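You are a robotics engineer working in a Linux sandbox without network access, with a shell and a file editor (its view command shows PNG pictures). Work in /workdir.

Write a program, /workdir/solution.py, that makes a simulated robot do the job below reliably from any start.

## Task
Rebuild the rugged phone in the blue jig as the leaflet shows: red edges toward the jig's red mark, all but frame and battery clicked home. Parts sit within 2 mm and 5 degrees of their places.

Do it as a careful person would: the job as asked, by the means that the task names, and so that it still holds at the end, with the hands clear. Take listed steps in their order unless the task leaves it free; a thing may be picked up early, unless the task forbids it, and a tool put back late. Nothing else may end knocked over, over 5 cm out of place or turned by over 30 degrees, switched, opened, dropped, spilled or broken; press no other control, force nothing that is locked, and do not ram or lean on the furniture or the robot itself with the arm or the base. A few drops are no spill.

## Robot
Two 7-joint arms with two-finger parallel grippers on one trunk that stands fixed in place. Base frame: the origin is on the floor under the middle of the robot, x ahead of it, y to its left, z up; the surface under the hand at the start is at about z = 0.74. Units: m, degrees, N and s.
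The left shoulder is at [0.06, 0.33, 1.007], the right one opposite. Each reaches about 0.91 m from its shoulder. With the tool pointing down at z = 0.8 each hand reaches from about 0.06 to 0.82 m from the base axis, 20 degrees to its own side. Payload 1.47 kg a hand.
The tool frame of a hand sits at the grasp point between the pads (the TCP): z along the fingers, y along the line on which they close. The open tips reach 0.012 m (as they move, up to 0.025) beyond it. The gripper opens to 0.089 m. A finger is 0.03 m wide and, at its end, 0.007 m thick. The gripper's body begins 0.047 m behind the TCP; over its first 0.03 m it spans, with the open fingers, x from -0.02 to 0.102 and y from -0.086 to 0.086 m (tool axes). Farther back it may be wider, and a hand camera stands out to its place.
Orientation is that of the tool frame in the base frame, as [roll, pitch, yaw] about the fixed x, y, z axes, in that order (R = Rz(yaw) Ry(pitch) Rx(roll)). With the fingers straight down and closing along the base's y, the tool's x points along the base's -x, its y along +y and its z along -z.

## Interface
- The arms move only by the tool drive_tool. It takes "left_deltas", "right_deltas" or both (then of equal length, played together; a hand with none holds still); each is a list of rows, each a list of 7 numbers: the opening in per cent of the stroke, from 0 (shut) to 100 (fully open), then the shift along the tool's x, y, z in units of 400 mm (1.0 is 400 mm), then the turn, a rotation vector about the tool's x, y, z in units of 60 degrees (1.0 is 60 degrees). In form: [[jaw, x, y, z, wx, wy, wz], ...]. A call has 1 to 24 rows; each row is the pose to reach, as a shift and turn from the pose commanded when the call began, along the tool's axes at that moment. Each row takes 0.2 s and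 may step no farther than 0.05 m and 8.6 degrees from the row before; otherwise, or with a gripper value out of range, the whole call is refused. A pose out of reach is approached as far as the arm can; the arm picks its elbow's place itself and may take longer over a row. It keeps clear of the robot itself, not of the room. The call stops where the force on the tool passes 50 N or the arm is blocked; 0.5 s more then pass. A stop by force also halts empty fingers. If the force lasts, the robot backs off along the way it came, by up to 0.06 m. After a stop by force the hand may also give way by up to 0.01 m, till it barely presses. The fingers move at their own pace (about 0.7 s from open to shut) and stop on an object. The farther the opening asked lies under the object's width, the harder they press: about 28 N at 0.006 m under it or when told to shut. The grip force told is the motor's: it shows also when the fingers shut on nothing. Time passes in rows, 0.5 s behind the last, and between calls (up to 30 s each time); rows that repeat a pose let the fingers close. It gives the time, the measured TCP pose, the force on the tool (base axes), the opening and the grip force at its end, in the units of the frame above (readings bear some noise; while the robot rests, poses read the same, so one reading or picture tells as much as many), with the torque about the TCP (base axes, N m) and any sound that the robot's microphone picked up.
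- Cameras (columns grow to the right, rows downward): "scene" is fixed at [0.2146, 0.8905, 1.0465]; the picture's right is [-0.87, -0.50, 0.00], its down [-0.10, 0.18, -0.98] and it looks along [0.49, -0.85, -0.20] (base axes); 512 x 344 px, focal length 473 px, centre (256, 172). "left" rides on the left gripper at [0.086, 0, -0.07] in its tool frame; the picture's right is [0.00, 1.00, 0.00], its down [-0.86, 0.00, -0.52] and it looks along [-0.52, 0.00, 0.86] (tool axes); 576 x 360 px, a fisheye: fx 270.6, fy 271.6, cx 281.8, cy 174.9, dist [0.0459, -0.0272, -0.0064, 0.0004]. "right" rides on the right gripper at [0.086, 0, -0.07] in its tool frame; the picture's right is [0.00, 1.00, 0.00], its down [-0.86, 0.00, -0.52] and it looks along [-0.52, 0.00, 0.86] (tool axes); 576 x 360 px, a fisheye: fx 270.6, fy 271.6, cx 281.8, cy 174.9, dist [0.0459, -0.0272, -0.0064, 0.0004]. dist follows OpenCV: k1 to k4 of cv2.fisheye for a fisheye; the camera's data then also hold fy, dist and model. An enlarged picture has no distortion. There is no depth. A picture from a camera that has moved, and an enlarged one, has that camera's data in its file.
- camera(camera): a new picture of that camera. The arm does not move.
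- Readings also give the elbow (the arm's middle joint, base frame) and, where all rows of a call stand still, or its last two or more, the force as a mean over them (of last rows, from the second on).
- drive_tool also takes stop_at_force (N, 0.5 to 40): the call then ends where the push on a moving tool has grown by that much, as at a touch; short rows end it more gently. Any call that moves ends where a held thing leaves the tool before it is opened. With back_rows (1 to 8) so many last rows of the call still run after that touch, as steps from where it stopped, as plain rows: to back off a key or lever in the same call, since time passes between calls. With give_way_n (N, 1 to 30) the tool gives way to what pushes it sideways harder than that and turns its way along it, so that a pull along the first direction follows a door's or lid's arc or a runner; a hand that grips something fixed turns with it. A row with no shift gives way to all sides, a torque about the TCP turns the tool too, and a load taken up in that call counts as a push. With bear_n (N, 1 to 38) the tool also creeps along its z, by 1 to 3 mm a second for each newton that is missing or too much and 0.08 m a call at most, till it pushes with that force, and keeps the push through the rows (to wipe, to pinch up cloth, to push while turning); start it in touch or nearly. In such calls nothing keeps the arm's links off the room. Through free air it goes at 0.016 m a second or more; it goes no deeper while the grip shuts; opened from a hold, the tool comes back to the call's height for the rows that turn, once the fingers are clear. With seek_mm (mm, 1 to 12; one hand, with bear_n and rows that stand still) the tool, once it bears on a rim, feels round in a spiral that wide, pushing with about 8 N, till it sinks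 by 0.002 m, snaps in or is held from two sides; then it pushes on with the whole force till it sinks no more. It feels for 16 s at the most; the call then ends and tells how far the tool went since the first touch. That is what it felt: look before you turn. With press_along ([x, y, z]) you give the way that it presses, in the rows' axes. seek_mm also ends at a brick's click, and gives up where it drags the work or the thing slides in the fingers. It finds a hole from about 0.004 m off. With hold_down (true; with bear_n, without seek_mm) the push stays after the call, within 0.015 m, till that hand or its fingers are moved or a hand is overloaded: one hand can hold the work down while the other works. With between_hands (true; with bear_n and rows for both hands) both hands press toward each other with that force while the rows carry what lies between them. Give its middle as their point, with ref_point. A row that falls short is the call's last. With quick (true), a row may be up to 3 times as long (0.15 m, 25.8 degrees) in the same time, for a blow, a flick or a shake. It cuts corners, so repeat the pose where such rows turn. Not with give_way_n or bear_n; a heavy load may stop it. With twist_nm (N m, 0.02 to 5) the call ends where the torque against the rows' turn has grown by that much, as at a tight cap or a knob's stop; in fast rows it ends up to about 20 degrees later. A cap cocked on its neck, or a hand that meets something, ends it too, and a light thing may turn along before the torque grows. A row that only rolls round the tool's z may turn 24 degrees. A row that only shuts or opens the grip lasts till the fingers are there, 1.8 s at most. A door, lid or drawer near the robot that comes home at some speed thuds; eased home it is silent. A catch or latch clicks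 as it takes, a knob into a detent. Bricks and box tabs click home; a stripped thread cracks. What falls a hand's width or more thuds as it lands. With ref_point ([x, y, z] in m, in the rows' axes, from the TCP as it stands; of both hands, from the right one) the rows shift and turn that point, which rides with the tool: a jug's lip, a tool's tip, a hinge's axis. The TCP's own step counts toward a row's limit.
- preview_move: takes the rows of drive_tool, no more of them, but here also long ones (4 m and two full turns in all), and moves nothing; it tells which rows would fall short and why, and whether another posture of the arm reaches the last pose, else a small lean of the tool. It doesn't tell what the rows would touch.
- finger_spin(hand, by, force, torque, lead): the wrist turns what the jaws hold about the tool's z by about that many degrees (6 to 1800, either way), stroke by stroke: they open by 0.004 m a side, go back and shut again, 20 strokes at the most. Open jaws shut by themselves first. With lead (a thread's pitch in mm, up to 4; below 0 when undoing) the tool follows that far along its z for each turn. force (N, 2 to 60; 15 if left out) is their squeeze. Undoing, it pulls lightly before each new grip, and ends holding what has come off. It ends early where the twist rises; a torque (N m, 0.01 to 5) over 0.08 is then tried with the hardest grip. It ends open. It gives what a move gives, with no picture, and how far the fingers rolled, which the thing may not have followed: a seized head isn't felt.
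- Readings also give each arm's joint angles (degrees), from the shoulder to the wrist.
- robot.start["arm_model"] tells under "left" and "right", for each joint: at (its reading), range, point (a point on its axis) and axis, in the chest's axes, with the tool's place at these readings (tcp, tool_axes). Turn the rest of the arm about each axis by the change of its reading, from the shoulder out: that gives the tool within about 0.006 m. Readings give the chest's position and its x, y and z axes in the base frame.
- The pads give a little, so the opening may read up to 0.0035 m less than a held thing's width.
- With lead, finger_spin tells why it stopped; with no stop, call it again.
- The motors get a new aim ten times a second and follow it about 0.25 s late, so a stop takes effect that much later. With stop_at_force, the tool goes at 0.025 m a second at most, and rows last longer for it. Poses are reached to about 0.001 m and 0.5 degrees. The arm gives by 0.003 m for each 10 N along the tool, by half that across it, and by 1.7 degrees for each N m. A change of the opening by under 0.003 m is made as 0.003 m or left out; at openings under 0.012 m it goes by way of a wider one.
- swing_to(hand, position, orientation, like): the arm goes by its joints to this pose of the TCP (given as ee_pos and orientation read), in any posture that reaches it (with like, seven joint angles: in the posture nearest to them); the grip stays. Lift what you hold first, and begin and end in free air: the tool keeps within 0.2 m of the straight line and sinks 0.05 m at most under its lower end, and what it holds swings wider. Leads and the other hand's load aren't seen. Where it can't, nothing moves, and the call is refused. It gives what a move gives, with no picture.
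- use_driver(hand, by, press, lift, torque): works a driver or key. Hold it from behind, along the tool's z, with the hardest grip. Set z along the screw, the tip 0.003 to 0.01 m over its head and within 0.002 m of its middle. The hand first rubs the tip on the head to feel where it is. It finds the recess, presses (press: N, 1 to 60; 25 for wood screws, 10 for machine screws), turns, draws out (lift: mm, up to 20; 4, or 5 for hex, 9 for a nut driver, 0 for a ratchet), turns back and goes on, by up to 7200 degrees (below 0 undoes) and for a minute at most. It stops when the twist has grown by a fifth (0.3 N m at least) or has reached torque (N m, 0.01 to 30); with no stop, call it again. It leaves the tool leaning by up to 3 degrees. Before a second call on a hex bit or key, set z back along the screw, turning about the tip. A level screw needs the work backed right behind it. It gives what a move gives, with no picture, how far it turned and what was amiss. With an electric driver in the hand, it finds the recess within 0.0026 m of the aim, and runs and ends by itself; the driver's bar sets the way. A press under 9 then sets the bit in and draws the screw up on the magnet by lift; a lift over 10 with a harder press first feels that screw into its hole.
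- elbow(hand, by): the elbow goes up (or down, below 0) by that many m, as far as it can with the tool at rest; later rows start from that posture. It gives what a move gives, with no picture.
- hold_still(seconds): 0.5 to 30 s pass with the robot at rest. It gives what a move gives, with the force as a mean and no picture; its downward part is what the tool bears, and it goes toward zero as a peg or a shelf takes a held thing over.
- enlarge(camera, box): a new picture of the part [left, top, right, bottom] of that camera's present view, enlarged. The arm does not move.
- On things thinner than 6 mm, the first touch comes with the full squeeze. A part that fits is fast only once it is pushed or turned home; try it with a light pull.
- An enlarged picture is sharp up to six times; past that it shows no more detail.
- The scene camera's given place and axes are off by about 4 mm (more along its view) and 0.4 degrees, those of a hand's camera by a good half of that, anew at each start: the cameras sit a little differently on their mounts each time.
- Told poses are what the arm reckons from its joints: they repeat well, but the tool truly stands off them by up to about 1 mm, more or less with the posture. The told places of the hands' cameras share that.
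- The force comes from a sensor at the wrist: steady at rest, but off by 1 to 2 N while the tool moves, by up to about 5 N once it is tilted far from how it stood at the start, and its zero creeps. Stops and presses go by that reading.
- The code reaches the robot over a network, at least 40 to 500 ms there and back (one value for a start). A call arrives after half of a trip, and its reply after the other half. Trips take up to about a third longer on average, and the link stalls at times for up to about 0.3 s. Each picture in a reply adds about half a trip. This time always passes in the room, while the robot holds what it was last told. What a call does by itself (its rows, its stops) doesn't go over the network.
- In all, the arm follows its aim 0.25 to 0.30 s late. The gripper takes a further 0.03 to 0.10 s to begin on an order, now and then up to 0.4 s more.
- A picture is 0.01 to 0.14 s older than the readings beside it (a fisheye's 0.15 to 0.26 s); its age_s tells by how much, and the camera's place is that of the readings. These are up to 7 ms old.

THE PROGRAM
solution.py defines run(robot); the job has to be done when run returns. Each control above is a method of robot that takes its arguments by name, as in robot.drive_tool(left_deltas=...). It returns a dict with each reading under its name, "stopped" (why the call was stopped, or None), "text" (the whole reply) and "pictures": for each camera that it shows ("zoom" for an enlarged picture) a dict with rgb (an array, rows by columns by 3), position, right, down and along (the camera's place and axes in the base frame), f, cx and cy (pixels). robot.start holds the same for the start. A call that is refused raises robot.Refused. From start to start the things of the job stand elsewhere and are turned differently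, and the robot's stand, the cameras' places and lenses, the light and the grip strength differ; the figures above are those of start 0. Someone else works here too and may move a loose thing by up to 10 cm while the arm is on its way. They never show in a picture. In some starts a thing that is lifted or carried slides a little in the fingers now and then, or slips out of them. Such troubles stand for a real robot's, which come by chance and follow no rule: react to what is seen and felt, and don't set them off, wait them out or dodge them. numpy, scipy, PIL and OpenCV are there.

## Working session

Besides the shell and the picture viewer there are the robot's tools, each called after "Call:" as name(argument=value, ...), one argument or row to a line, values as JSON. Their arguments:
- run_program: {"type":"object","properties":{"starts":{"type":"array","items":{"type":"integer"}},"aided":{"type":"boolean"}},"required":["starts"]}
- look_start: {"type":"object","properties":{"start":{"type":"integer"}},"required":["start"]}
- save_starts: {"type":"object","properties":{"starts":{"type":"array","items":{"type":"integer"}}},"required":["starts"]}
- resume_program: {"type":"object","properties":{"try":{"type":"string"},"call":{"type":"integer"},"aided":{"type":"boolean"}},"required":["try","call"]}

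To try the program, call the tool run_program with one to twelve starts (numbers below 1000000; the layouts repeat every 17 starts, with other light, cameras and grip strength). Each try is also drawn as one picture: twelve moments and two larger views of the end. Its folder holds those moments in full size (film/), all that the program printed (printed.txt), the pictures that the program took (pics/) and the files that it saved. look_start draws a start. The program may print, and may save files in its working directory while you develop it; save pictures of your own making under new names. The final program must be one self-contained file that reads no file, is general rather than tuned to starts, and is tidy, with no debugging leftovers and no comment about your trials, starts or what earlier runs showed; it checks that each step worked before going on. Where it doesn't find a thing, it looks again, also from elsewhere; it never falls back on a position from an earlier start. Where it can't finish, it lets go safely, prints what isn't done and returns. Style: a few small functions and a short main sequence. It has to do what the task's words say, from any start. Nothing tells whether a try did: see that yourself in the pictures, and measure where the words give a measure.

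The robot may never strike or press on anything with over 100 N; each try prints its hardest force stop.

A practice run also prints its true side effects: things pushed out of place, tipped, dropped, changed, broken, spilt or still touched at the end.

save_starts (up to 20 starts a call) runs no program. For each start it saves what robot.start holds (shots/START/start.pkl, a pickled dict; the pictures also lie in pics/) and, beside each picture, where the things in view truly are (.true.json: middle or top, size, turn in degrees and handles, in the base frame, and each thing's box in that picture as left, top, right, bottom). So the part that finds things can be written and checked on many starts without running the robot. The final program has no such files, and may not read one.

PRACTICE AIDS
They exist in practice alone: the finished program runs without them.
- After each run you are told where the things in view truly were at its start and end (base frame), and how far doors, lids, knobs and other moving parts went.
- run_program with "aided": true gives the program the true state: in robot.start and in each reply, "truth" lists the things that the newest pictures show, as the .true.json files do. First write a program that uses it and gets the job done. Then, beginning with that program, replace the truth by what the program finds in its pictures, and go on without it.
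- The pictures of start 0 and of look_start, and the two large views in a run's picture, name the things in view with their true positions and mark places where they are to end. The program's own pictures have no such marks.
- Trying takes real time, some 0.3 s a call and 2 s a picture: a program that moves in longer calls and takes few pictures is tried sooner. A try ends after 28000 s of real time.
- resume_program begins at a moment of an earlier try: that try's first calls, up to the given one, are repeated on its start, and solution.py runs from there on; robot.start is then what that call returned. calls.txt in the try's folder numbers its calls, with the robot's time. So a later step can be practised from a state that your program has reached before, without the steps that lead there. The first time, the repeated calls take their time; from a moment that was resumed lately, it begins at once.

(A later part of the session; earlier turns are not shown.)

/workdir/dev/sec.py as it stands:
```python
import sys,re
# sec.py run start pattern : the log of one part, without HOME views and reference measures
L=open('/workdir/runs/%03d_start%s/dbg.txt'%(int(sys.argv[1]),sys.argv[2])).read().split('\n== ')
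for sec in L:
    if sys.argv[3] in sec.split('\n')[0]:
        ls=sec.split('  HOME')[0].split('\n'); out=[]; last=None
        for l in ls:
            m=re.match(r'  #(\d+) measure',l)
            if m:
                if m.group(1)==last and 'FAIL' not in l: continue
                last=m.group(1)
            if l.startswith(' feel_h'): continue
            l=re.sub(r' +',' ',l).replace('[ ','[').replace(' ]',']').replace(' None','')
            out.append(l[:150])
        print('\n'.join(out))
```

Call:
run_program(
  starts=[17,19,20,22,24,25,27,28,32,13,31,21],
)

```text
start 17: the program ran to its end; ended at 1335 s after 681 calls; force stops 0; side effects: none; picture: runs/034_start17/film.png
truly, at the start (base frame, m): screen frame middle [0.678, 0.17, 0.744], turned -92.0 degrees; thick battery middle [0.71, 0.03, 0.755], turned -89.0 degrees; logic board middle [0.535, 0.027, 0.753], turned -89.0 degrees; charging board middle [0.62, 0.028, 0.753], turned -89.0 degrees; main camera middle [0.56, 0.428, 0.754], turned -97.0 degrees; wide camera middle [0.553, 0.376, 0.754], turned -97.0 degrees; earpiece middle [0.615, 0.421, 0.754], turned -97.0 degrees; large shield middle [0.609, 0.369, 0.753], turned -97.0 degrees; small shield middle [0.671, 0.414, 0.753], turned -97.0 degrees; loudspeaker middle [0.665, 0.363, 0.754], turned -97.0 degrees; vibration motor middle [0.726, 0.408, 0.754], turned -97.0 degrees; back shell middle [0.779, 0.19, 0.747], turned -95.0 degrees; lens cover middle [0.72, 0.356, 0.753], turned -97.0 degrees; finger sensor middle [0.782, 0.401, 0.753], turned -97.0 degrees; card hatch middle [0.776, 0.349, 0.753], turned -97.0 degrees; microscope head middle [0.614, -0.085, 0.8], turned -90.0 degrees
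truly, at the end (base frame, m): screen frame middle [0.575, 0.21, 0.756], turned -90.0 degrees; thick battery middle [0.576, 0.2, 0.762], turned -90.0 degrees; logic board middle [0.575, 0.254, 0.761], turned -90.0 degrees; charging board middle [0.575, 0.155, 0.761], turned -90.0 degrees; main camera middle [0.589, 0.267, 0.765], turned -90.0 degrees; large shield middle [0.586, 0.242, 0.764], turned -89.0 degrees; small shield middle [0.56, 0.242, 0.764], turned -90.0 degrees; loudspeaker middle [0.586, 0.155, 0.765], turned -90.0 degrees; back shell middle [0.575, 0.21, 0.765], turned -90.0 degrees; lens cover middle [0.581, 0.267, 0.774], turned -90.0 degrees; finger sensor middle [0.575, 0.236, 0.774], turned -98.0 degrees; card hatch middle [0.575, 0.164, 0.774], turned -90.0 degrees; eyepiece middle [0.39, -0.274, 0.765], turned -90.0 degrees; eyepiece middle [0.39, -0.334, 0.765], turned -90.0 degrees; screw pot middle [0.556, 0.497, 0.752], turned -90.0 degrees; pillar cap middle [0.305, -0.32, 0.748], turned -90.0 degrees

start 19: the program ran to its end; ended at 1326 s after 616 calls; force stops 0; side effects: none; picture: runs/034_start19/film.png
truly, at the start (base frame, m): screen frame middle [0.687, 0.177, 0.744], turned 100.0 degrees; thick battery middle [0.75, 0.03, 0.755], turned -89.0 degrees; logic board middle [0.575, 0.028, 0.753], turned -89.0 degrees; charging board middle [0.66, 0.029, 0.753], turned -89.0 degrees; main camera middle [0.493, 0.412, 0.754], turned -96.0 degrees; wide camera middle [0.488, 0.36, 0.754], turned -96.0 degrees; earpiece middle [0.549, 0.406, 0.754], turned -96.0 degrees; large shield middle [0.543, 0.354, 0.753], turned -96.0 degrees; small shield middle [0.604, 0.4, 0.753], turned -96.0 degrees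; loudspeaker middle [0.599, 0.348, 0.754], turned -96.0 degrees; back shell middle [0.786, 0.195, 0.747], turned -82.0 degrees; lens cover middle [0.655, 0.342, 0.753], turned -96.0 degrees; finger sensor middle [0.716, 0.388, 0.753], turned -96.0 degrees; card hatch middle [0.71, 0.336, 0.753], turned -96.0 degrees; screw pot middle [0.556, 0.497, 0.752], turned -90.0 degrees; long parts board middle [0.602, 0.374, 0.745], turned -96.0 degrees
truly, at the end (base frame, m): screen frame middle [0.576, 0.21, 0.756], turned -90.0 degrees; thick battery middle [0.576, 0.2, 0.762], turned -90.0 degrees; logic board middle [0.576, 0.254, 0.761], turned -90.0 degrees; charging board middle [0.576, 0.155, 0.761], turned -90.0 degrees; main camera middle [0.59, 0.267, 0.765], turned -89.0 degrees; wide camera middle [0.573, 0.267, 0.765], turned -89.0 degrees; earpiece middle [0.559, 0.267, 0.765], turned -90.0 degrees; large shield middle [0.587, 0.242, 0.764], turned -90.0 degrees; small shield middle [0.561, 0.242, 0.764], turned -90.0 degrees; loudspeaker middle [0.587, 0.155, 0.765], turned -90.0 degrees; back shell middle [0.576, 0.21, 0.765], turned -90.0 degrees; lens cover middle [0.582, 0.267, 0.774], turned -90.0 degrees; finger sensor middle [0.576, 0.236, 0.774], turned -97.0 degrees; card hatch middle [0.576, 0.164, 0.774], turned -90.0 degrees; eyepiece middle [0.39, -0.274, 0.765], turned -90.0 degrees; eyepiece middle [0.39, -0.334, 0.765], turned -90.0 degrees

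start 20: the program ran to its end; ended at 1170 s after 599 calls; force stops 0; side effects: none; picture: runs/034_start20/film.png
truly, at the start (base frame, m): screen frame middle [0.628, 0.201, 0.744], turned -92.0 degrees; thick battery middle [0.692, 0.048, 0.755], turned -83.0 degrees; logic board middle [0.518, 0.028, 0.753], turned -83.0 degrees; charging board middle [0.603, 0.038, 0.753], turned -83.0 degrees; main camera middle [0.484, 0.419, 0.754], turned -96.0 degrees; wide camera middle [0.479, 0.367, 0.754], turned -96.0 degrees; earpiece middle [0.54, 0.413, 0.754], turned -96.0 degrees; large shield middle [0.535, 0.362, 0.753], turned -96.0 degrees; small shield middle [0.596, 0.407, 0.753], turned -96.0 degrees; loudspeaker middle [0.59, 0.356, 0.754], turned -96.0 degrees; vibration motor middle [0.652, 0.401, 0.754], turned -96.0 degrees; back shell middle [0.721, 0.193, 0.747], turned -81.0 degrees; lens cover middle [0.646, 0.35, 0.753], turned -96.0 degrees; finger sensor middle [0.707, 0.396, 0.753], turned -96.0 degrees; card hatch middle [0.702, 0.344, 0.753], turned -96.0 degrees; microscope head middle [0.564, -0.085, 0.8], turned -90.0 degrees
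truly, at the end (base frame, m): screen frame middle [0.525, 0.21, 0.756], turned -90.0 degrees; thick battery middle [0.525, 0.199, 0.762], turned -90.0 degrees; logic board middle [0.525, 0.254, 0.761], turned -90.0 degrees; charging board middle [0.525, 0.155, 0.761], turned -90.0 degrees; main camera middle [0.539, 0.267, 0.765], turned -90.0 degrees; wide camera middle [0.522, 0.267, 0.765], turned -90.0 degrees; earpiece middle [0.508, 0.267, 0.765], turned -90.0 degrees; large shield middle [0.536, 0.242, 0.764], turned -90.0 degrees; small shield middle [0.51, 0.242, 0.764], turned -90.0 degrees; loudspeaker middle [0.536, 0.155, 0.765], turned -90.0 degrees; back shell middle [0.525, 0.21, 0.765], turned -90.0 degrees; lens cover middle [0.531, 0.267, 0.774], turned -90.0 degrees; finger sensor middle [0.525, 0.236, 0.774], turned -96.0 degrees; card hatch middle [0.525, 0.164, 0.774], turned -90.0 degrees; screw pot middle [0.506, 0.497, 0.752], turned -90.0 degrees; eyepiece middle [0.34, -0.274, 0.765], turned -90.0 degrees

start 22: the program ran to its end; ended at 1244 s after 654 calls; force stops 0; side effects: none; picture: runs/034_start22/film.png
truly, at the start (base frame, m): screen frame middle [0.692, 0.264, 0.744], turned -91.0 degrees; thick battery middle [0.725, 0.079, 0.755], turned -93.0 degrees; logic board middle [0.551, 0.089, 0.753], turned -93.0 degrees; charging board middle [0.635, 0.085, 0.753], turned -93.0 degrees; main camera middle [0.536, 0.48, 0.754], turned -94.0 degrees; wide camera middle [0.533, 0.428, 0.754], turned -94.0 degrees; earpiece middle [0.592, 0.476, 0.754], turned -94.0 degrees; large shield middle [0.589, 0.424, 0.753], turned -94.0 degrees; small shield middle [0.648, 0.472, 0.753], turned -94.0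 degrees; loudspeaker middle [0.645, 0.421, 0.754], turned -94.0 degrees; back shell middle [0.78, 0.26, 0.747], turned -90.0 degrees; lens cover middle [0.701, 0.417, 0.753], turned -94.0 degrees; finger sensor middle [0.76, 0.465, 0.753], turned -94.0 degrees; card hatch middle [0.757, 0.414, 0.753], turned -94.0 degrees; microscope head middle [0.614, -0.035, 0.8], turned -90.0 degrees; stage clip middle [0.374, -0.12, 0.759], turned 180.0 degrees
truly, at the end (base frame, m): screen frame middle [0.575, 0.26, 0.756], turned -90.0 degrees; thick battery middle [0.576, 0.25, 0.762], turned -90.0 degrees; logic board middle [0.575, 0.304, 0.761], turned -90.0 degrees; charging board middle [0.575, 0.205, 0.761], turned -90.0 degrees; main camera middle [0.589, 0.317, 0.765], turned -90.0 degrees; large shield middle [0.586, 0.292, 0.764], turned -90.0 degrees; small shield middle [0.56, 0.292, 0.764], turned -90.0 degrees; loudspeaker middle [0.586, 0.205, 0.765], turned -90.0 degrees; back shell middle [0.575, 0.26, 0.765], turned -90.0 degrees; lens cover middle [0.581, 0.317, 0.774], turned -91.0 degrees; finger sensor middle [0.575, 0.286, 0.774], turned -96.0 degrees; card hatch middle [0.575, 0.214, 0.774], turned -91.0 degrees; eyepiece middle [0.39, -0.284, 0.765], turned -90.0 degrees; pillar cap middle [0.305, -0.27, 0.748], turned -90.0 degrees; eyepiece middle [0.39, -0.224, 0.765], turned -90.0 degrees; stop collar middle [0.305, -0.205, 0.747], turned -90.0 degrees

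start 24: the program ran to its end; ended at 1402 s after 651 calls; force stops 0; side effects: none; picture: runs/034_start24/film.png
truly, at the start (base frame, m): screen frame middle [0.646, 0.206, 0.744], turned 87.0 degrees; thick battery middle [0.709, 0.039, 0.755], turned -91.0 degrees; logic board middle [0.534, 0.041, 0.753], turned -91.0 degrees; charging board middle [0.619, 0.04, 0.753], turned -91.0 degrees; main camera middle [0.502, 0.411, 0.754], turned -91.0 degrees; wide camera middle [0.501, 0.359, 0.754], turned -91.0 degrees; earpiece middle [0.558, 0.41, 0.754], turned -91.0 degrees; large shield middle [0.557, 0.358, 0.753], turned -91.0 degrees; small shield middle [0.614, 0.409, 0.753], turned -91.0 degrees; loudspeaker middle [0.613, 0.357, 0.754], turned -91.0 degrees; back shell middle [0.728, 0.213, 0.747], turned -91.0 degrees; lens cover middle [0.669, 0.356, 0.753], turned -91.0 degrees; card hatch middle [0.725, 0.354, 0.753], turned -91.0 degrees; screw pot middle [0.506, 0.497, 0.752], turned -90.0 degrees; pot lid middle [0.475, 0.55, 0.744], turned -90.0 degrees; pot lid middle [0.536, 0.55, 0.744], turned -90.0 degrees
truly, at the end (base frame, m): screen frame middle [0.525, 0.21, 0.756], turned -90.0 degrees; thick battery middle [0.525, 0.199, 0.762], turned -90.0 degrees; logic board middle [0.525, 0.254, 0.761], turned -90.0 degrees; charging board middle [0.525, 0.155, 0.761], turned -90.0 degrees; main camera middle [0.539, 0.267, 0.765], turned -90.0 degrees; wide camera middle [0.523, 0.267, 0.765], turned -90.0 degrees; earpiece middle [0.508, 0.267, 0.765], turned -90.0 degrees; large shield middle [0.536, 0.242, 0.764], turned -90.0 degrees; small shield middle [0.51, 0.242, 0.764], turned -90.0 degrees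; loudspeaker middle [0.536, 0.155, 0.765], turned -90.0 degrees; back shell middle [0.525, 0.21, 0.765], turned -90.0 degrees; lens cover middle [0.531, 0.267, 0.774], turned -90.0 degrees; finger sensor middle [0.525, 0.236, 0.774], turned -91.0 degrees; card hatch middle [0.525, 0.164, 0.774], turned -90.0 degrees; screw pot middle [0.506, 0.497, 0.752], turned -90.0 degrees; eyepiece middle [0.34, -0.274, 0.765], turned -90.0 degrees

start 25: the program ran to its end; ended at 1422 s after 741 calls; force stops 0; side effects: none; picture: runs/034_start25/film.png
truly, at the start (base frame, m): screen frame middle [0.694, 0.241, 0.744], turned -80.0 degrees; thick battery middle [0.772, 0.087, 0.755], turned -86.0 degrees; logic board middle [0.597, 0.074, 0.753], turned -86.0 degrees; charging board middle [0.682, 0.08, 0.753], turned -86.0 degrees; main camera middle [0.562, 0.483, 0.754], turned -92.0 degrees; wide camera middle [0.56, 0.431, 0.754], turned -92.0 degrees; earpiece middle [0.618, 0.482, 0.754], turned -92.0 degrees; large shield middle [0.616, 0.43, 0.753], turned -92.0 degrees; small shield middle [0.674, 0.48, 0.753], turned -92.0 degrees; loudspeaker middle [0.672, 0.428, 0.754], turned -92.0 degrees; back shell middle [0.796, 0.277, 0.747], turned -96.0 degrees; lens cover middle [0.728, 0.426, 0.753], turned -92.0 degrees; finger sensor middle [0.786, 0.477, 0.753], turned -92.0 degrees; card hatch middle [0.784, 0.425, 0.753], turned -92.0 degrees; microscope head middle [0.614, -0.035, 0.8], turned -90.0 degrees; stage clip middle [0.374, -0.12, 0.759], turned 180.0 degrees
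truly, at the end (base frame, m): screen frame middle [0.575, 0.26, 0.756], turned -90.0 degrees; thick battery middle [0.576, 0.249, 0.762], turned -90.0 degrees; logic board middle [0.575, 0.304, 0.761], turned -90.0 degrees; charging board middle [0.575, 0.205, 0.761], turned -91.0 degrees; main camera middle [0.589, 0.317, 0.765], turned -90.0 degrees; wide camera middle [0.573, 0.317, 0.765], turned -90.0 degrees; large shield middle [0.586, 0.292, 0.764], turned -90.0 degrees; small shield middle [0.56, 0.292, 0.764], turned -91.0 degrees; loudspeaker middle [0.586, 0.205, 0.765], turned -90.0 degrees; back shell middle [0.575, 0.26, 0.765], turned -90.0 degrees; lens cover middle [0.581, 0.317, 0.774], turned -90.0 degrees; finger sensor middle [0.575, 0.286, 0.774], turned -93.0 degrees; card hatch middle [0.575, 0.214, 0.774], turned -90.0 degrees; eyepiece middle [0.39, -0.284, 0.765], turned -90.0 degrees; pillar cap middle [0.305, -0.27, 0.748], turned -90.0 degrees; eyepiece middle [0.39, -0.224, 0.765], turned -90.0 degrees

start 27: the program ran to its end; ended at 1283 s after 658 calls; force stops 0; side effects: none; picture: runs/034_start27/film.png
truly, at the start (base frame, m): screen frame middle [0.689, 0.241, 0.744], turned -85.0 degrees; thick battery middle [0.708, 0.096, 0.755], turned -91.0 degrees; logic board middle [0.533, 0.099, 0.753], turned -91.0 degrees; charging board middle [0.618, 0.098, 0.753], turned -91.0 degrees; main camera middle [0.561, 0.487, 0.754], turned -90.0 degrees; wide camera middle [0.561, 0.435, 0.754], turned -90.0 degrees; earpiece middle [0.617, 0.487, 0.754], turned -90.0 degrees; large shield middle [0.617, 0.435, 0.753], turned -90.0 degrees; small shield middle [0.673, 0.487, 0.753], turned -90.0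 degrees; loudspeaker middle [0.673, 0.435, 0.754], turned -90.0 degrees; vibration motor middle [0.729, 0.488, 0.754], turned -90.0 degrees; back shell middle [0.778, 0.296, 0.747], turned 91.0 degrees; lens cover middle [0.729, 0.436, 0.753], turned -90.0 degrees; finger sensor middle [0.785, 0.488, 0.753], turned -90.0 degrees; card hatch middle [0.785, 0.436, 0.753], turned -90.0 degrees; screw pot middle [0.556, 0.547, 0.752], turned -90.0 degrees
truly, at the end (base frame, m): screen frame middle [0.575, 0.26, 0.756], turned -90.0 degrees; thick battery middle [0.575, 0.25, 0.762], turned -90.0 degrees; logic board middle [0.575, 0.304, 0.761], turned -90.0 degrees; charging board middle [0.575, 0.205, 0.761], turned -90.0 degrees; main camera middle [0.589, 0.317, 0.765], turned -90.0 degrees; wide camera middle [0.573, 0.317, 0.765], turned -90.0 degrees; earpiece middle [0.558, 0.317, 0.765], turned -90.0 degrees; large shield middle [0.586, 0.292, 0.764], turned -90.0 degrees; small shield middle [0.56, 0.292, 0.764], turned -89.0 degrees; loudspeaker middle [0.586, 0.205, 0.765], turned -90.0 degrees; back shell middle [0.575, 0.26, 0.765], turned -90.0 degrees; lens cover middle [0.581, 0.317, 0.774], turned -90.0 degrees; finger sensor middle [0.575, 0.286, 0.774], turned -89.0 degrees; card hatch middle [0.575, 0.214, 0.774], turned -90.0 degrees; eyepiece middle [0.39, -0.284, 0.765], turned -90.0 degrees; pillar cap middle [0.305, -0.27, 0.748], turned -90.0 degrees

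start 28: the program ran to its end; ended at 1395 s after 663 calls; force stops 0; side effects: none; picture: runs/034_start28/film.png
truly, at the start (base frame, m): screen frame middle [0.675, 0.263, 0.744], turned -90.0 degrees; thick battery middle [0.679, 0.126, 0.755], turned -91.0 degrees; logic board middle [0.504, 0.129, 0.753], turned -91.0 degrees; charging board middle [0.589, 0.128, 0.753], turned -91.0 degrees; main camera middle [0.565, 0.533, 0.754], turned -94.0 degrees; wide camera middle [0.561, 0.481, 0.754], turned -94.0 degrees; earpiece middle [0.621, 0.529, 0.754], turned -94.0 degrees; large shield middle [0.617, 0.477, 0.753], turned -94.0 degrees; small shield middle [0.677, 0.525, 0.753], turned -94.0 degrees; loudspeaker middle [0.673, 0.473, 0.754], turned -94.0 degrees; back shell middle [0.762, 0.291, 0.747], turned -95.0 degrees; lens cover middle [0.729, 0.469, 0.753], turned -94.0 degrees; finger sensor middle [0.789, 0.516, 0.753], turned -94.0 degrees; card hatch middle [0.785, 0.465, 0.753], turned -94.0 degrees; microscope head middle [0.614, 0.015, 0.8], turned -90.0 degrees; stage clip middle [0.374, -0.07, 0.759], turned 180.0 degrees
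truly, at the end (base frame, m): screen frame middle [0.575, 0.31, 0.756], turned -90.0 degrees; thick battery middle [0.576, 0.3, 0.762], turned -90.0 degrees; logic board middle [0.575, 0.354, 0.761], turned -90.0 degrees; charging board middle [0.575, 0.255, 0.761], turned -90.0 degrees; main camera middle [0.589, 0.367, 0.765], turned -90.0 degrees; large shield middle [0.586, 0.342, 0.764], turned -90.0 degrees; small shield middle [0.56, 0.342, 0.764], turned -90.0 degrees; loudspeaker middle [0.586, 0.255, 0.765], turned -90.0 degrees; back shell middle [0.575, 0.31, 0.765], turned -90.0 degrees; lens cover middle [0.582, 0.367, 0.774], turned -90.0 degrees; finger sensor middle [0.576, 0.336, 0.774], turned -96.0 degrees; card hatch middle [0.575, 0.264, 0.774], turned -90.0 degrees; eyepiece middle [0.39, -0.234, 0.765], turned -90.0 degrees; pillar cap middle [0.305, -0.22, 0.748], turned -90.0 degrees; eyepiece middle [0.39, -0.174, 0.765], turned -90.0 degrees; stop collar middle [0.305, -0.155, 0.747], turned -90.0 degrees

start 32: the program ran to its end; ended at 1299 s after 646 calls; force stops 0; side effects: none; picture: runs/034_start32/film.png
truly, at the start (base frame, m): screen frame middle [0.689, 0.233, 0.744], turned 91.0 degrees; thick battery middle [0.755, 0.07, 0.755], turned -90.0 degrees; logic board middle [0.58, 0.07, 0.753], turned -90.0 degrees; charging board middle [0.665, 0.07, 0.753], turned -90.0 degrees; main camera middle [0.516, 0.474, 0.754], turned -98.0 degrees; wide camera middle [0.508, 0.423, 0.754], turned -98.0 degrees; earpiece middle [0.571, 0.466, 0.754], turned -98.0 degrees; large shield middle [0.564, 0.415, 0.753], turned -98.0 degrees; small shield middle [0.627, 0.458, 0.753], turned -98.0 degrees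; loudspeaker middle [0.619, 0.407, 0.754], turned -98.0 degrees; vibration motor middle [0.682, 0.451, 0.754], turned -98.0 degrees; back shell middle [0.775, 0.258, 0.747], turned -85.0 degrees; lens cover middle [0.675, 0.399, 0.753], turned -98.0 degrees; finger sensor middle [0.738, 0.443, 0.753], turned -98.0 degrees; card hatch middle [0.73, 0.391, 0.753], turned -98.0 degrees; microscope head middle [0.614, -0.035, 0.8], turned -90.0 degrees
truly, at the end (base frame, m): screen frame middle [0.576, 0.26, 0.756], turned -90.0 degrees; thick battery middle [0.576, 0.25, 0.762], turned -90.0 degrees; logic board middle [0.576, 0.304, 0.761], turned -90.0 degrees; charging board middle [0.576, 0.205, 0.761], turned -90.0 degrees; main camera middle [0.59, 0.317, 0.765], turned -90.0 degrees; wide camera middle [0.573, 0.317, 0.765], turned -90.0 degrees; large shield middle [0.587, 0.292, 0.764], turned -90.0 degrees; small shield middle [0.561, 0.292, 0.764], turned -90.0 degrees; loudspeaker middle [0.587, 0.205, 0.765], turned -91.0 degrees; back shell middle [0.576, 0.26, 0.765], turned -90.0 degrees; lens cover middle [0.582, 0.317, 0.774], turned -90.0 degrees; finger sensor middle [0.576, 0.286, 0.774], turned -99.0 degrees; card hatch middle [0.576, 0.214, 0.774], turned -90.0 degrees; eyepiece middle [0.39, -0.284, 0.765], turned -90.0 degrees; pillar cap middle [0.305, -0.27, 0.748], turned -90.0 degrees; eyepiece middle [0.39, -0.224, 0.765], turned -90.0 degrees

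start 13: the program ran to its end; ended at 1398 s after 766 calls; force stops 1, the hardest at 50 N; side effects: none; picture: runs/034_start13/film.png
truly, at the start (base frame, m): screen frame middle [0.636, 0.182, 0.744], turned -93.0 degrees; thick battery middle [0.616, 0.034, 0.755], turned -89.0 degrees; logic board middle [0.441, 0.03, 0.753], turned -89.0 degrees; charging board middle [0.526, 0.032, 0.753], turned -89.0 degrees; main camera middle [0.491, 0.395, 0.754], turned -83.0 degrees; wide camera middle [0.497, 0.344, 0.754], turned -83.0 degrees; earpiece middle [0.546, 0.403, 0.754], turned -83.0 degrees; large shield middle [0.553, 0.351, 0.753], turned -83.0 degrees; small shield middle [0.602, 0.41, 0.753], turned -83.0 degrees; loudspeaker middle [0.609, 0.358, 0.754], turned -83.0 degrees; vibration motor middle [0.657, 0.417, 0.754], turned -83.0 degrees; back shell middle [0.732, 0.2, 0.747], turned -92.0 degrees; lens cover middle [0.664, 0.365, 0.753], turned -83.0 degrees; finger sensor middle [0.713, 0.424, 0.753], turned -83.0 degrees; card hatch middle [0.72, 0.372, 0.753], turned -83.0 degrees; microscope head middle [0.564, -0.085, 0.8], turned -90.0 degrees
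truly, at the end (base frame, m): screen frame middle [0.525, 0.21, 0.756], turned -90.0 degrees; thick battery middle [0.525, 0.199, 0.762], turned -90.0 degrees; logic board middle [0.525, 0.254, 0.761], turned -90.0 degrees; charging board middle [0.525, 0.155, 0.761], turned -90.0 degrees; main camera middle [0.539, 0.267, 0.765], turned -90.0 degrees; wide camera middle [0.522, 0.267, 0.765], turned -90.0 degrees; earpiece middle [0.508, 0.267, 0.765], turned -90.0 degrees; large shield middle [0.536, 0.242, 0.764], turned -91.0 degrees; small shield middle [0.51, 0.242, 0.764], turned -90.0 degrees; loudspeaker middle [0.536, 0.155, 0.765], turned -90.0 degrees; back shell middle [0.525, 0.21, 0.765], turned -90.0 degrees; lens cover middle [0.531, 0.267, 0.774], turned -90.0 degrees; finger sensor middle [0.525, 0.236, 0.774], turned -82.0 degrees; card hatch middle [0.525, 0.164, 0.774], turned -90.0 degrees; screw pot middle [0.506, 0.497, 0.752], turned -90.0 degrees; eyepiece middle [0.34, -0.274, 0.765], turned -90.0 degrees
large shield: it lies beside its seat
large shield: it lies beside its seat
large shield: it lies beside its seat
vibration motor: it lies beside its seat

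start 31: the program ran to its end; ended at 1474 s after 754 calls; force stops 0; side effects: none; picture: runs/034_start31/film.png
truly, at the start (base frame, m): screen frame middle [0.735, 0.202, 0.744], turned 89.0 degrees; thick battery middle [0.805, 0.02, 0.755], turned -90.0 degrees; logic board middle [0.63, 0.02, 0.753], turned -90.0 degrees; charging board middle [0.715, 0.02, 0.753], turned -90.0 degrees; main camera middle [0.603, 0.406, 0.754], turned -90.0 degrees; wide camera middle [0.604, 0.354, 0.754], turned -90.0 degrees; earpiece middle [0.659, 0.406, 0.754], turned -90.0 degrees; large shield middle [0.66, 0.354, 0.753], turned -90.0 degrees; small shield middle [0.715, 0.407, 0.753], turned -90.0 degrees; loudspeaker middle [0.716, 0.355, 0.754], turned -90.0 degrees; back shell middle [0.827, 0.19, 0.747], turned 95.0 degrees; lens cover middle [0.772, 0.355, 0.753], turned -90.0 degrees; card hatch middle [0.828, 0.355, 0.753], turned -90.0 degrees; pot lid middle [0.575, 0.55, 0.744], turned -90.0 degrees; screw pot middle [0.606, 0.497, 0.752], turned -90.0 degrees; stage clip middle [0.424, -0.17, 0.759], turned 180.0 degrees
truly, at the end (base frame, m): screen frame middle [0.625, 0.21, 0.756], turned -90.0 degrees; thick battery middle [0.626, 0.199, 0.762], turned -90.0 degrees; logic board middle [0.625, 0.254, 0.761], turned -90.0 degrees; charging board middle [0.625, 0.155, 0.761], turned -90.0 degrees; main camera middle [0.639, 0.267, 0.765], turned -90.0 degrees; wide camera middle [0.623, 0.267, 0.765], turned -90.0 degrees; earpiece middle [0.608, 0.267, 0.765], turned -90.0 degrees; large shield middle [0.636, 0.242, 0.764], turned -90.0 degrees; small shield middle [0.61, 0.242, 0.764], turned -90.0 degrees;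 loudspeaker middle [0.636, 0.155, 0.765], turned -90.0 degrees; back shell middle [0.625, 0.21, 0.765], turned -90.0 degrees; lens cover middle [0.631, 0.267, 0.774], turned -90.0 degrees; card hatch middle [0.625, 0.164, 0.774], turned -90.0 degrees; pillar cap middle [0.355, -0.32, 0.748], turned -90.0 degrees; stop collar middle [0.355, -0.255, 0.747], turned -90.0 degrees; eyepiece middle [0.44, -0.274, 0.765], turned -90.0 degrees
card hatch: the hand was stopped on its way

start 21: the program ran to its end; ended at 1426 s after 619 calls; force stops 0; side effects: none; picture: runs/034_start21/film.png
truly, at the start (base frame, m): screen frame middle [0.644, 0.23, 0.744], turned -94.0 degrees; thick battery middle [0.682, 0.026, 0.755], turned -94.0 degrees; logic board middle [0.508, 0.038, 0.753], turned -94.0 degrees; charging board middle [0.593, 0.032, 0.753], turned -94.0 degrees; main camera middle [0.439, 0.416, 0.754], turned -91.0 degrees; wide camera middle [0.438, 0.364, 0.754], turned -91.0 degrees; earpiece middle [0.495, 0.415, 0.754], turned -91.0 degrees; large shield middle [0.494, 0.363, 0.753], turned -91.0 degrees; small shield middle [0.551, 0.414, 0.753], turned -91.0 degrees; loudspeaker middle [0.55, 0.362, 0.754], turned -91.0 degrees; vibration motor middle [0.607, 0.413, 0.754], turned -91.0 degrees; back shell middle [0.737, 0.209, 0.747], turned -86.0 degrees; lens cover middle [0.606, 0.361, 0.753], turned -91.0 degrees; finger sensor middle [0.663, 0.412, 0.753], turned -91.0 degrees; card hatch middle [0.662, 0.36, 0.753], turned -91.0 degrees; microscope head middle [0.564, -0.085, 0.8], turned -90.0 degrees
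truly, at the end (base frame, m): screen frame middle [0.525, 0.21, 0.756], turned -90.0 degrees; thick battery middle [0.525, 0.199, 0.762], turned -90.0 degrees; logic board middle [0.525, 0.254, 0.761], turned -90.0 degrees; charging board middle [0.525, 0.155, 0.761], turned -90.0 degrees; main camera middle [0.539, 0.267, 0.765], turned -90.0 degrees; wide camera middle [0.522, 0.267, 0.765], turned -90.0 degrees; earpiece middle [0.508, 0.267, 0.765], turned -90.0 degrees; large shield middle [0.536, 0.242, 0.764], turned -90.0 degrees; small shield middle [0.51, 0.242, 0.764], turned -90.0 degrees; loudspeaker middle [0.536, 0.155, 0.765], turned -90.0 degrees; back shell middle [0.525, 0.21, 0.765], turned -90.0 degrees; lens cover middle [0.531, 0.267, 0.774], turned -90.0 degrees; finger sensor middle [0.525, 0.236, 0.774], turned -91.0 degrees; card hatch middle [0.525, 0.164, 0.774], turned -90.0 degrees; screw pot middle [0.506, 0.497, 0.752], turned -90.0 degrees; eyepiece middle [0.34, -0.274, 0.765], turned -90.0 degrees
screen frame: it is not where it was seen
screen frame: it was not gripped
```

```bash
cd /workdir/dev; cp -r src src_034; python sec.py 34 13 "large shield" | cut -c1-125; python sec.py 34 13 "motor" | cut -c1-125 | head -36; grep -n "limit" ../runs/034_start13/dbg.txt
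```

```text
install large shield t519 J [148. -22. -140. 124. -22. 41. 113.]
 rec all 0.60 [552. 351. 751. 99.] | 0.49 [528. 113. 751. 0.]
 rec #55 0.65 [551. 350. 751. 96.]
 rec #56 0.48 [527. 111. 751. -0.]
 pick large shield t540 J [140. 26. -114. 135. 19. 29. 16.] 180.0
 t559 [551.2 350.5 777.5 -83.7 0.2 -0.2] F [-0.1 0.4 0.7] w0.0 touch
 z 749.20
 #57 measure [551.61 351.02 749.18 96.98 -0.01 0.] d [0.75 -0.41 -0.02 0.91] 0.70 0.96
 held [-0.04 0. -25.73 -180. -0. 0.] w20.0
 place large shield t568 J [141. -25. -143. 122. -24. 39. -69.]
 #58 measure [537.09 242.18 771.48 90. 0.17 0.11] d [0.14 -1.09 0. -0.2] 0.54 0.77
 miss 3.01 [2.51 -1.62 9.24 -0.08 0.2 0.11]
 t578 [534.9 239.5 787.2 -89.8 -0. 0.] F [-0.1 0.4 0.6] w20.0 touch
 #59 measure [535.91 239.26 761.47 90.07 0.15 0.07] d [-0.42 0.09 -0. 0.07] 0.72 0.78
 miss 0.37 [0.01 -0.36 -0.85 -0.03 0.17 0.08]
 press large shield t582 J [150. -23. -138. 124. -24. 41. -62.]
 #60 measure [535.69 237.93 763.49 89.71 -0.1 -0.08] d [-1.33 -0.14 -0.03 -0.4] 0.79 0.90
 miss 3.80 [-3.74 -0.36 3.01 -0.28 -0.01 -0.44]
!! large shield: it lies beside its seat
 rec #61 0.61 [536. 239. 763. 90.]
 pick large shield t592 J [137. 31. -125. 142. 37. 30. -13.] 180.0
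 t605 [536.1 238.3 789.9 -90.4 -0. -0.2] F [0. 0. 0.5] w0.0 touch
 z 761.60
 #62 measure [535.75 239.47 761.64 89.79 -0.07 -0.06] d [0.89 -0.06 0.05 0.14] 0.84 1.00
 held [0.27 0. -25.55 -180. -0. 0.] w20.0
 place large shield t615 J [148. -24. -136. 124. -26. 41. -61.]
 #63 measure [536.96 242.01 771.23 90.03 -0.04 0.12] d [0.14 -1.25 -0.01 0.03] 0.53 0.77
 miss 2.90 [2.48 -1.47 8.92 -0.1 -0.03 0.12]
 t624 [534.7 240.2 787.3 -90. -0.1 -0.2] F [0. 0.2 0.9] w20.0 touch
 #64 measure [535.48 239.95 761.7 89.99 -0.46 0.1] d [-0.17 0.38 -0.04 -0.04] 0.66 0.78
 miss 0.18 [-0.1 -0.14 -0.46 -0.08 -0.38 0.1]
 press large shield t628 J [148. -24. -136. 124. -25. 41. -61.]
 #65 measure [535.07 238.75 763.3 89.33 -0.19 -0.02] d [-1.3 0.28 -0.06 -0.75] 0.70 0.78
 miss 3.28 [-3.17 0.1 2.87 -0.64 -0.2 -0.33]
!! large shield: it lies beside its seat
 rec #66 0.58 [535. 239. 763. 89.]
 pick large shield t638 J [135. 32. -124. 142. 39. 31. -15.] 180.0
 t651 [535.5 239.4 789.8 -90.7 -0. -0.3] F [0.1 0.1 0.6] w0.0 touch
 z 761.50
 #67 measure [535.23 240.12 761.52 89.42 -0.24 -0.01] d [1.04 0.18 0.02 0.15] 0.86 1.00
 held [-0.33 0. -25.68 -180. -0. 0.] w20.0
 place large shield t660 J [145. -25. -134. 124. -28. 42. -60.]
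 #68 measure [537.11 241.28 771.28 89.75 -0.37 0.24] d [-0.35 -0.96 -0.04 -0.25] 0.63 0.83
 miss 2.41 [1.71 -1.62 9. -0.34 -0.35 0.24]
 t670 [535. 240. 787.1 -89.5 -0. -0.1] F [0.2 0. 1.] w20.0 touch
 #69 measure [535.78 239.52 761.36 90.21 -0.64 0.31] d [-0.46 0.14 -0.03 -0.05] 0.72 0.79
 miss 0.32 [-0.03 -0.29 -0.95 0.13 -0.62 0.31]
 press large shield t674 J [146. -25. -134. 124. -27. 42. -60.]
 #70 measure [535.47 238.21 763.43 89.85 -0.24 -0.02] d [-1.35 0.02 -0.07 -0.22] 0.75 0.93
 miss 3.72 [-3.69 -0.24 3.07 -0.12 -0.21 -0.32]
!! large shield: it lies beside its seat
 rec #71 0.63 [535. 239. 763. 90.]
 pick large shield t684 J [132. 34. -122. 141. 43. 32. -18.] 180.0
 t697 [536. 239. 790. -90.2 0.1 0.] F [0.1 -0.2 0.7] w0.0 touch
 z 761.70
 #72 measure [535.62 239.27 761.72 89.92 -0.22 -0.] d [0.41 -0.15 0.02 0.12] 0.83 1.00
 held [-0.27 0. -25.48 -180. -0. 0.] w20.0
 place large shield t706 J [143. -26. -131. 124. -30. 42. -58.]
 #73 measure [537.18 242.03 771.7 89.82 -0.12 -0.06] d [0.56 -1.07 -0.02 0.02] 0.55 0.78
 miss 1.90 [0.35 -1.77 10.85 -0.18 0.08 -0.41]
 t715 [534.3 240.5 786.9 -90.2 -0. 0.] F [-0.2 0.3 1.] w20.0 touch
 #74 measure [535.59 240.93 761.38 89.83 -0.28 -0.1] d [-0.4 -0.22 -0.02 0.01] 0.72 0.77
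 miss 1.80 [1.75 -0.28 -0.84 -0.22 -0.23 -0.11]
 t720 [533.8 238.3 787.1 -90.2 -0. 0.] F [0. 0.2 0.5] w20.0 touch
 #75 measure [534.94 238.8 761.58 89.74 -0.25 -0.08] d [0.07 0.15 -0. -0.08] 0.71 0.81
 miss 2.79 [-2.76 0.11 1.3 -0.18 -0.4 -0.53]
 t724 [534.1 240.7 787. -90.2 -0. 0.] F [0.1 0.2 1.1] w20.0 touch
 #76 measure [535.34 240.76 761.47 89.72 -0.39 -0.05] d [-0.44 -0.1 -0.02 -0.03] 0.69 0.76
 miss 0.88 [-0.77 -0.32 1.51 -0.2 -0.63 -0.4]
 t729 [534. 241.4 786.8 -90.2 -0. 0.] F [0.2 -0.2 2.1] w20.0 touch
 #77 measure [535.13 242.2 761.26 89.7 -0.39 -0.03] d [0.74 0.11 0. -0.01] 0.75 0.79
 miss 0.89 [0.5 -0.65 0.35 -0.47 -0.03 -0.19]
 press large shield t733 J [142. -26. -130. 124. -30. 42. -58.]
 #78 measure [534.63 241.6 762.09 89.71 -0.47 0.21] d [-0.1 -0.16 -0.03 -0.47] 0.81 1.00
 miss 0.78 [0.73 -0.16 0.36 -0.19 -0.26 0.18]
 t740 [534.9 240.8 789.7 -90.2 -0. 0.] F [-0.1 0.4 1.] w0.0 touch
 t742 [535.3 240.6 789.4 -90.2 -0. 0.1] F [-0.9 0.4 4.2] w0.0
 t743 [535.2 240.8 789.3 -90.2 -0. 0.2] F [-0.4 0.1 5.9] w0.0
 t745 [534.7 240.7 788.3 -90.2 -0. 0.2] F [-0.5 0.1 7.4] w0.0 heard: snap

install vibration motor t817 J [133. -25. -121. 129. -32. 42. -56.]
 rec all 0.75 [657. 416. 751. 90.]
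 rec #84 0.80 [656. 416. 751. 90.]
 pick vibration motor t824 J [97. 0. -106. 125. 12. 24. -19.] 180.0
 t838 [656.5 416.1 778.2 -89.9 0.1 0.] F [-0.1 -0.1 1.1] w0.0 touch
 z 749.00
 #85 measure [656.43 416.22 749.01 90. 0.01 0.] d [0.12 -0.09 0.01 -0.] 0.66 0.74
 held [-0.57 0. -26.39 -180. -0. 0.] w10.0
 place vibration motor t847 J [133. -51. -129. 92. -45. 59. -72.]
 #86 measure [511.3 154.55 771.51 90.1 -0.02 -0.01] d [-0.02 -0.8 -0. 0.] 0.68 0.76
 miss 2.57 [-1.69 -1.5 12.62 0.1 -1.09 -0.97]
 t857 [508.8 155.8 789.8 -89.9 -0. 0.] F [-0.3 -1.1 0.3] w10.0 touch
 #87 measure [509.4 156.09 763.4 90.1 -0.03 -0.] d [-0.25 0.2 -0. 0.] 0.75 0.75
 miss 2.20 [2.04 0.82 1.02 0.49 -0.01 -0.02]
 t862 [509.2 153.9 787.9 -89.9 -0. 0.] F [-0.2 0.2 1.1] w10.0 touch
 #88 measure [510.06 154.37 761.5 90.1 0.01 0.01] d [0.18 -0.26 -0. -0.] 0.87 0.99
 miss 0.17 [-0.17 0.05 -0.94 -0.05 0.05 0.02]
 press vibration motor t865 J [142. -34. -118. 123. -42. 48. -39.]
 #89 measure [510.11 152.5 763.65 90.15 -0.09 -0.01] d [-2.04 0.01 0.01 -0.] 0.83 0.98
 miss 2.83 [-2.83 -0.05 3.86 0.28 -0.04 -1.23]
!! vibration motor: it lies beside its seat
 rec #90 0.68 [511. 154. 764. 90.]
 pick vibration motor t876 J [60. -21. -33. 140. -44. 36. 58.] 0.0
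 t888 [511.1 153.8 793.2 90. 0.1 -0.2] F [-0.2 0.3 1.3] w0.0 touch
 z 764.00
 #91 measure [511.33 154.04 764. 90.15 -0.09 -0.01] d [0.23 -0.57 -0. 0.] 0.83 0.79
 held [-0.21 0. -26. 0. -0. 0.] w10.0
 place vibration motor t897 J [52. 20. -32. 124. 17. 39. 99.]
 #92 measure [511.22 155.13 771.3 90.1 -0.15 0.08] d [0.29 -0.56 0. -0.] 0.70 0.76
 miss 0.87 [0.77 0.39 8.86 -0.08 -0.11 0.07]
 t906 [511.1 154. 789.8 90.1 -0.1 0.1] F [-0.5 0.2 1.2] w10.0 touch
 #93 measure [511.74 153.99 763.8 90.1 -0.19 0.08] d [-0.05 -0.12 0. 0.] 0.74 0.81
 miss 1.25 [-1.24 -0.22 1.34 -0.01 -0.14 0.07]
 t910 [511.3 154.9 789.9 90.1 -0.1 0.1] F [0.1 0. 1.3] w10.0 touch
 #94 measure [511.63 155.38 763.9 90.1 -0.21 0.07] d [0.49 0.31 -0. 0.] 0.78 0.80
 miss 0.35 [0.28 -0.2 1.5 0.12 -0.19 0.07]
379:    t958 [608.9 356.8 782.7   6.7   0.1  -0.1] F [-0.4  0.2  0.5] w0.0 the force on the tool passed its limit at 50 N (the readings are from 
```

```bash
cd /workdir/dev; python sec.py 34 21 "frame" | cut -c1-125 | head -30; python sec.py 34 31 "hatch" | cut -c1-125 | head -24
```

```text
install screen frame t116 J [36. 12. -22. 124. 6. 46. -80.]
 rec all 0.62 [643. 229. 740. 86.]
 rec #21 0.83 [644. 229. 740. 85.]
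 pick screen frame t131 J [36. 1. -25. 125. -13. 25. 21.] 180.0
 t146 [644.2 229.6 772.7 -94.5 -0. 0.] F [0.1 -0.5 0.3] w0.0 touch
 z 742.60
 #22 measure FAILED 0.01 0.12
!! screen frame: it is not where it was seen
 rec #23 0.47 [629. 202. 743. -93.]
 pick screen frame t161 J [38. 1. -27. 125. -13. 25. 21.] 180.0
 t177 [629. 202.6 772.7 87.1 -0.1 0.1] F [0.1 -0.2 0.3] w0.0 touch
 z 742.60
 #24 measure [628.73 196.61 742.77 -93.06 0.33 11.25] d [5.74 0.3 0.17 -0.22] 0.32 0.50
!! screen frame: it was not gripped
 t189 [629.6 196.6 767.6 87.1 -0.1 -0.4] F [-0.2 -0.3 0.4] w56.2 touch
 rec #25 0.73 [630. 170. 743. 87.]
 pick screen frame t199 J [42. 2. -27. 123. -15. 26. 26.] 0.0
 t216 [630.4 170.7 770.4 86.8 -0.1 0.1] F [-0.1 0. 0.4] w0.0 touch
 z 740.30
 #26 measure [630.3 170.62 740.85 86.95 -0.18 -0.54] d [0.42 -0.44 0.48 -0.02] 0.47 0.94
 held [0.61 0. -22.55 0. -0. 0.] w60.0
 place screen frame t228 J [36. 40. -24. 97. 21. 48. 89.]
 #27 measure [526.09 208.4 760.57 90.04 0.18 0.26] d [-0.29 -0.81 0.02 0.14] 0.83 0.96
 miss 1.00 [-0.9 -0.41 7.9 0.01 0.19 0.26]
 t240 [525.1 208.9 775.6 89.9 0.1 0.2] F [0.1 0.1 0.5] w60.0 touch
 #28 measure [525.77 209.55 753.1 90.02 -0.03 0.12] d [0.29 0.07 0.03 -0.02] 0.88 0.99
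 miss 0.13 [0.12 0.02 0.33 0.01 0.01 0.12]
 press screen frame t245 J [44. 21. -29. 125. 17. 38. 93.]
 #29 measure [525.91 209.31 752.79 90.02 -0.17 -0.01] d [-0.12 -0.12 0.01 0.] 0.89 0.99
 miss 0.15 [0.14 -0. 0.01 -0.01 -0.14 -0.]
install card hatch t1321 J [42. 37. -38. 101. 28. 52. 82.]
 rec all 0.68 [828. 355. 751. 90.]
 rec #111 0.75 [829. 355. 751. 91.]
 stage card hatch t1332 J [41. -2. -44. 127. 0. 23. -3.]
 pick card hatch t1335 J [38. -20. -21. 142. -32. 29. 41.] -90 20
 t1356 [835. 354.9 783.3 1.1 19.9 0.1] F [1.7 -0.5 0.6] w0.0 touch
 z 751.42
 #113 measure [827.83 354.25 751.45 90.43 -0. -0.02] d [-0.53 0.8 0.03 -0.88] 0.79 0.94
 held [-14.61 0. -23.7 90. -0. 20.] w24.0
 t1374 [484.3 178.8 768.9 1.2 19.8 0.] F [1. -0.2 0.7] w24.0 touch
 rec #114 0.80 [478. 178. 740. 90.]
 pick card hatch t1381 J [69. -33. -41. 145. -54. 44. 63.] 0.0
 t1395 [478.2 178. 768.7 90.6 -0. 0.3] F [1.5 -0.2 0.1] w0.0 touch
 z 740.60
 #115 measure [478.63 178.14 740.64 91.16 -0. -0.] d [-0.04 -0.47 0.04 0.73] 0.72 0.99
 held [-0.06 0. -24.56 0. -0. 0.] w34.0
 place card hatch t1404 J [62. 20. -41. 133. 23. 34. 94.]
 t1405 [478.6 177.9 809.6 91.2 -0.1 0.1] F [1.5 0. -0.1] w27.2 the held thing left the tool; the commanded pose is now the me
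!! card hatch: the hand was stopped on its way
 rec #116 0.82 [480. 180. 744. 88.]
 pick card hatch t1412 J [69. -32. -40. 144. -54. 44. 63.] 0.0
 t1427 [480.4 180. 768.7 87.7 0.2 0.1] F [1.3 -0.4 0.4] w0.0 touch
 z 740.60
 #117 measure [480.93 180.26 740.66 87.62 -0.02 -0.01] d [0.17 -0.52 0.06 -0.16] 0.72 0.99
```

```bash
cd /workdir/dev; sed -n 372,384p ../runs/034_start13/dbg.txt | cut -c1-170; awk '$2>938 && $2<966' ../runs/034_start13/calls.txt | tr '\n' ';'; echo; for d in ../runs/034_start*; do echo -n "$d  "; grep "^ press" $d/dbg.txt | sed 's/.*J \[ *\([-0-9]*\)\. *\([-0-9]*\).*/\1,\2/' | tr '\n' ' '; echo; done
```

```text
    t928 [511.1 154.5 791.6  90.1  -0.3  -0.3] F [-2.2  0.3 12.6] w0.0 heard: snap None

== install loudspeaker t931 J [ 52.  20. -32. 124.  16.  40. 100.]
  rec all 0.88 [608. 358. 751.  98.]
  rec #96 0.88 [608. 357. 751.  97.]
 pick loudspeaker t944 J [ 46.  -9. -49. 132. -12.  23.   5.] -90
 feel_height loudspeaker t944 J [ 46.  -9. -49. 132. -12.  23.   5.]
    t958 [608.9 356.8 782.7   6.7   0.1  -0.1] F [-0.4  0.2  0.5] w0.0 the force on the tool passed its limit at 50 N (the readings are from 
  z 752.40
  #97 measure [609.03 358.5  752.33  96.08   0.    -0.  ] d [ 1.1  -0.95 -0.07 -0.75] 0.68 0.78
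  held [ -0.64   0.   -27.27  90.    -0.     0.  ] w16.0
 place loudspeaker t967 J [ 33.  36. -40. 108.  31.  48. -18.]
  #98 measure [536.5  154.47 772.42  90.05  -0.32  -0.27] d [-0.39 -0.4  -0.01 -0.05] 0.50 0.73
510 940.3 s drive_tool;511 944.4 s drive_tool;512 944.5 s enlarge;513 953.3 s drive_tool;514 955.8 s drive_tool;515 957.5 s drive_tool;516 958.5 s drive_tool;517 960.6 s drive_tool;518 960.8 s enlarge;519 962.4 s drive_tool;520 963.8 s drive_tool;521 965.8 s drive_tool;
../runs/034_start13  45,21 38,18 42,21 120,-41 128,-25 144,-24 150,-23 148,-24 146,-25 142,-26 134,-24 142,-34 52,20 58,26 69,29 70,30 122,-38 125,-40 136,-43 
../runs/034_start17  30,27 23,24 30,28 53,32 60,34 145,-34 151,-32 145,-30 153,-36 158,-38 55,34 54,33 42,28 54,31 72,48 
../runs/034_start19  -5,27 6,23 14,27 51,31 45,25 148,-32 152,-32 149,-28 157,-34 157,-39 139,-48 135,-51 123,-69 127,-67 137,-67 
../runs/034_start20  44,21 38,18 44,22 118,-45 124,-29 148,-22 148,-23 144,-20 148,-29 62,29 73,34 73,33 128,-31 54,19 55,22 
../runs/034_start21  44,21 37,18 44,22 121,-38 62,21 141,-25 147,-24 144,-19 153,-26 67,31 75,35 73,34 139,-22 137,-26 142,-34 
../runs/034_start22  2,24 -1,23 8,25 31,25 36,24 126,-46 124,-56 119,-56 131,-58 138,-51 46,30 31,25 26,24 24,22 24,23 
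../runs/034_start24  66,30 64,28 70,31 115,-62 115,-47 120,-52 120,-65 116,-64 131,-64 136,-54 144,-29 126,-51 117,-52 121,-53 132,-55 
../runs/034_start25  16,24 11,23 24,25 40,28 50,30 143,-31 143,-33 137,-30 145,-36 152,-36 48,30 37,26 30,25 34,24 27,24 
../runs/034_start27  16,24 10,23 18,25 33,25 42,26 146,-30 142,-33 136,-30 143,-36 151,-36 134,-43 133,-43 118,-63 49,30 54,32 
../runs/034_start28  2,24 -4,23 3,23 10,22 19,21 132,-35 133,-35 126,-34 132,-39 144,-35 132,-38 128,-40 113,-62 43,29 23,22 
../runs/034_start31  -13,37 4,32 10,35 6,30 11,28 24,34 32,36 34,32 46,37 41,41 61,55 38,36 40,38 42,37 46,39 
../runs/034_start32  -20,28 -14,24 -6,26 21,23 22,20 134,-37 147,-30 143,-27 149,-32 153,-34 50,32 50,32 37,27 40,26 44,27 
```

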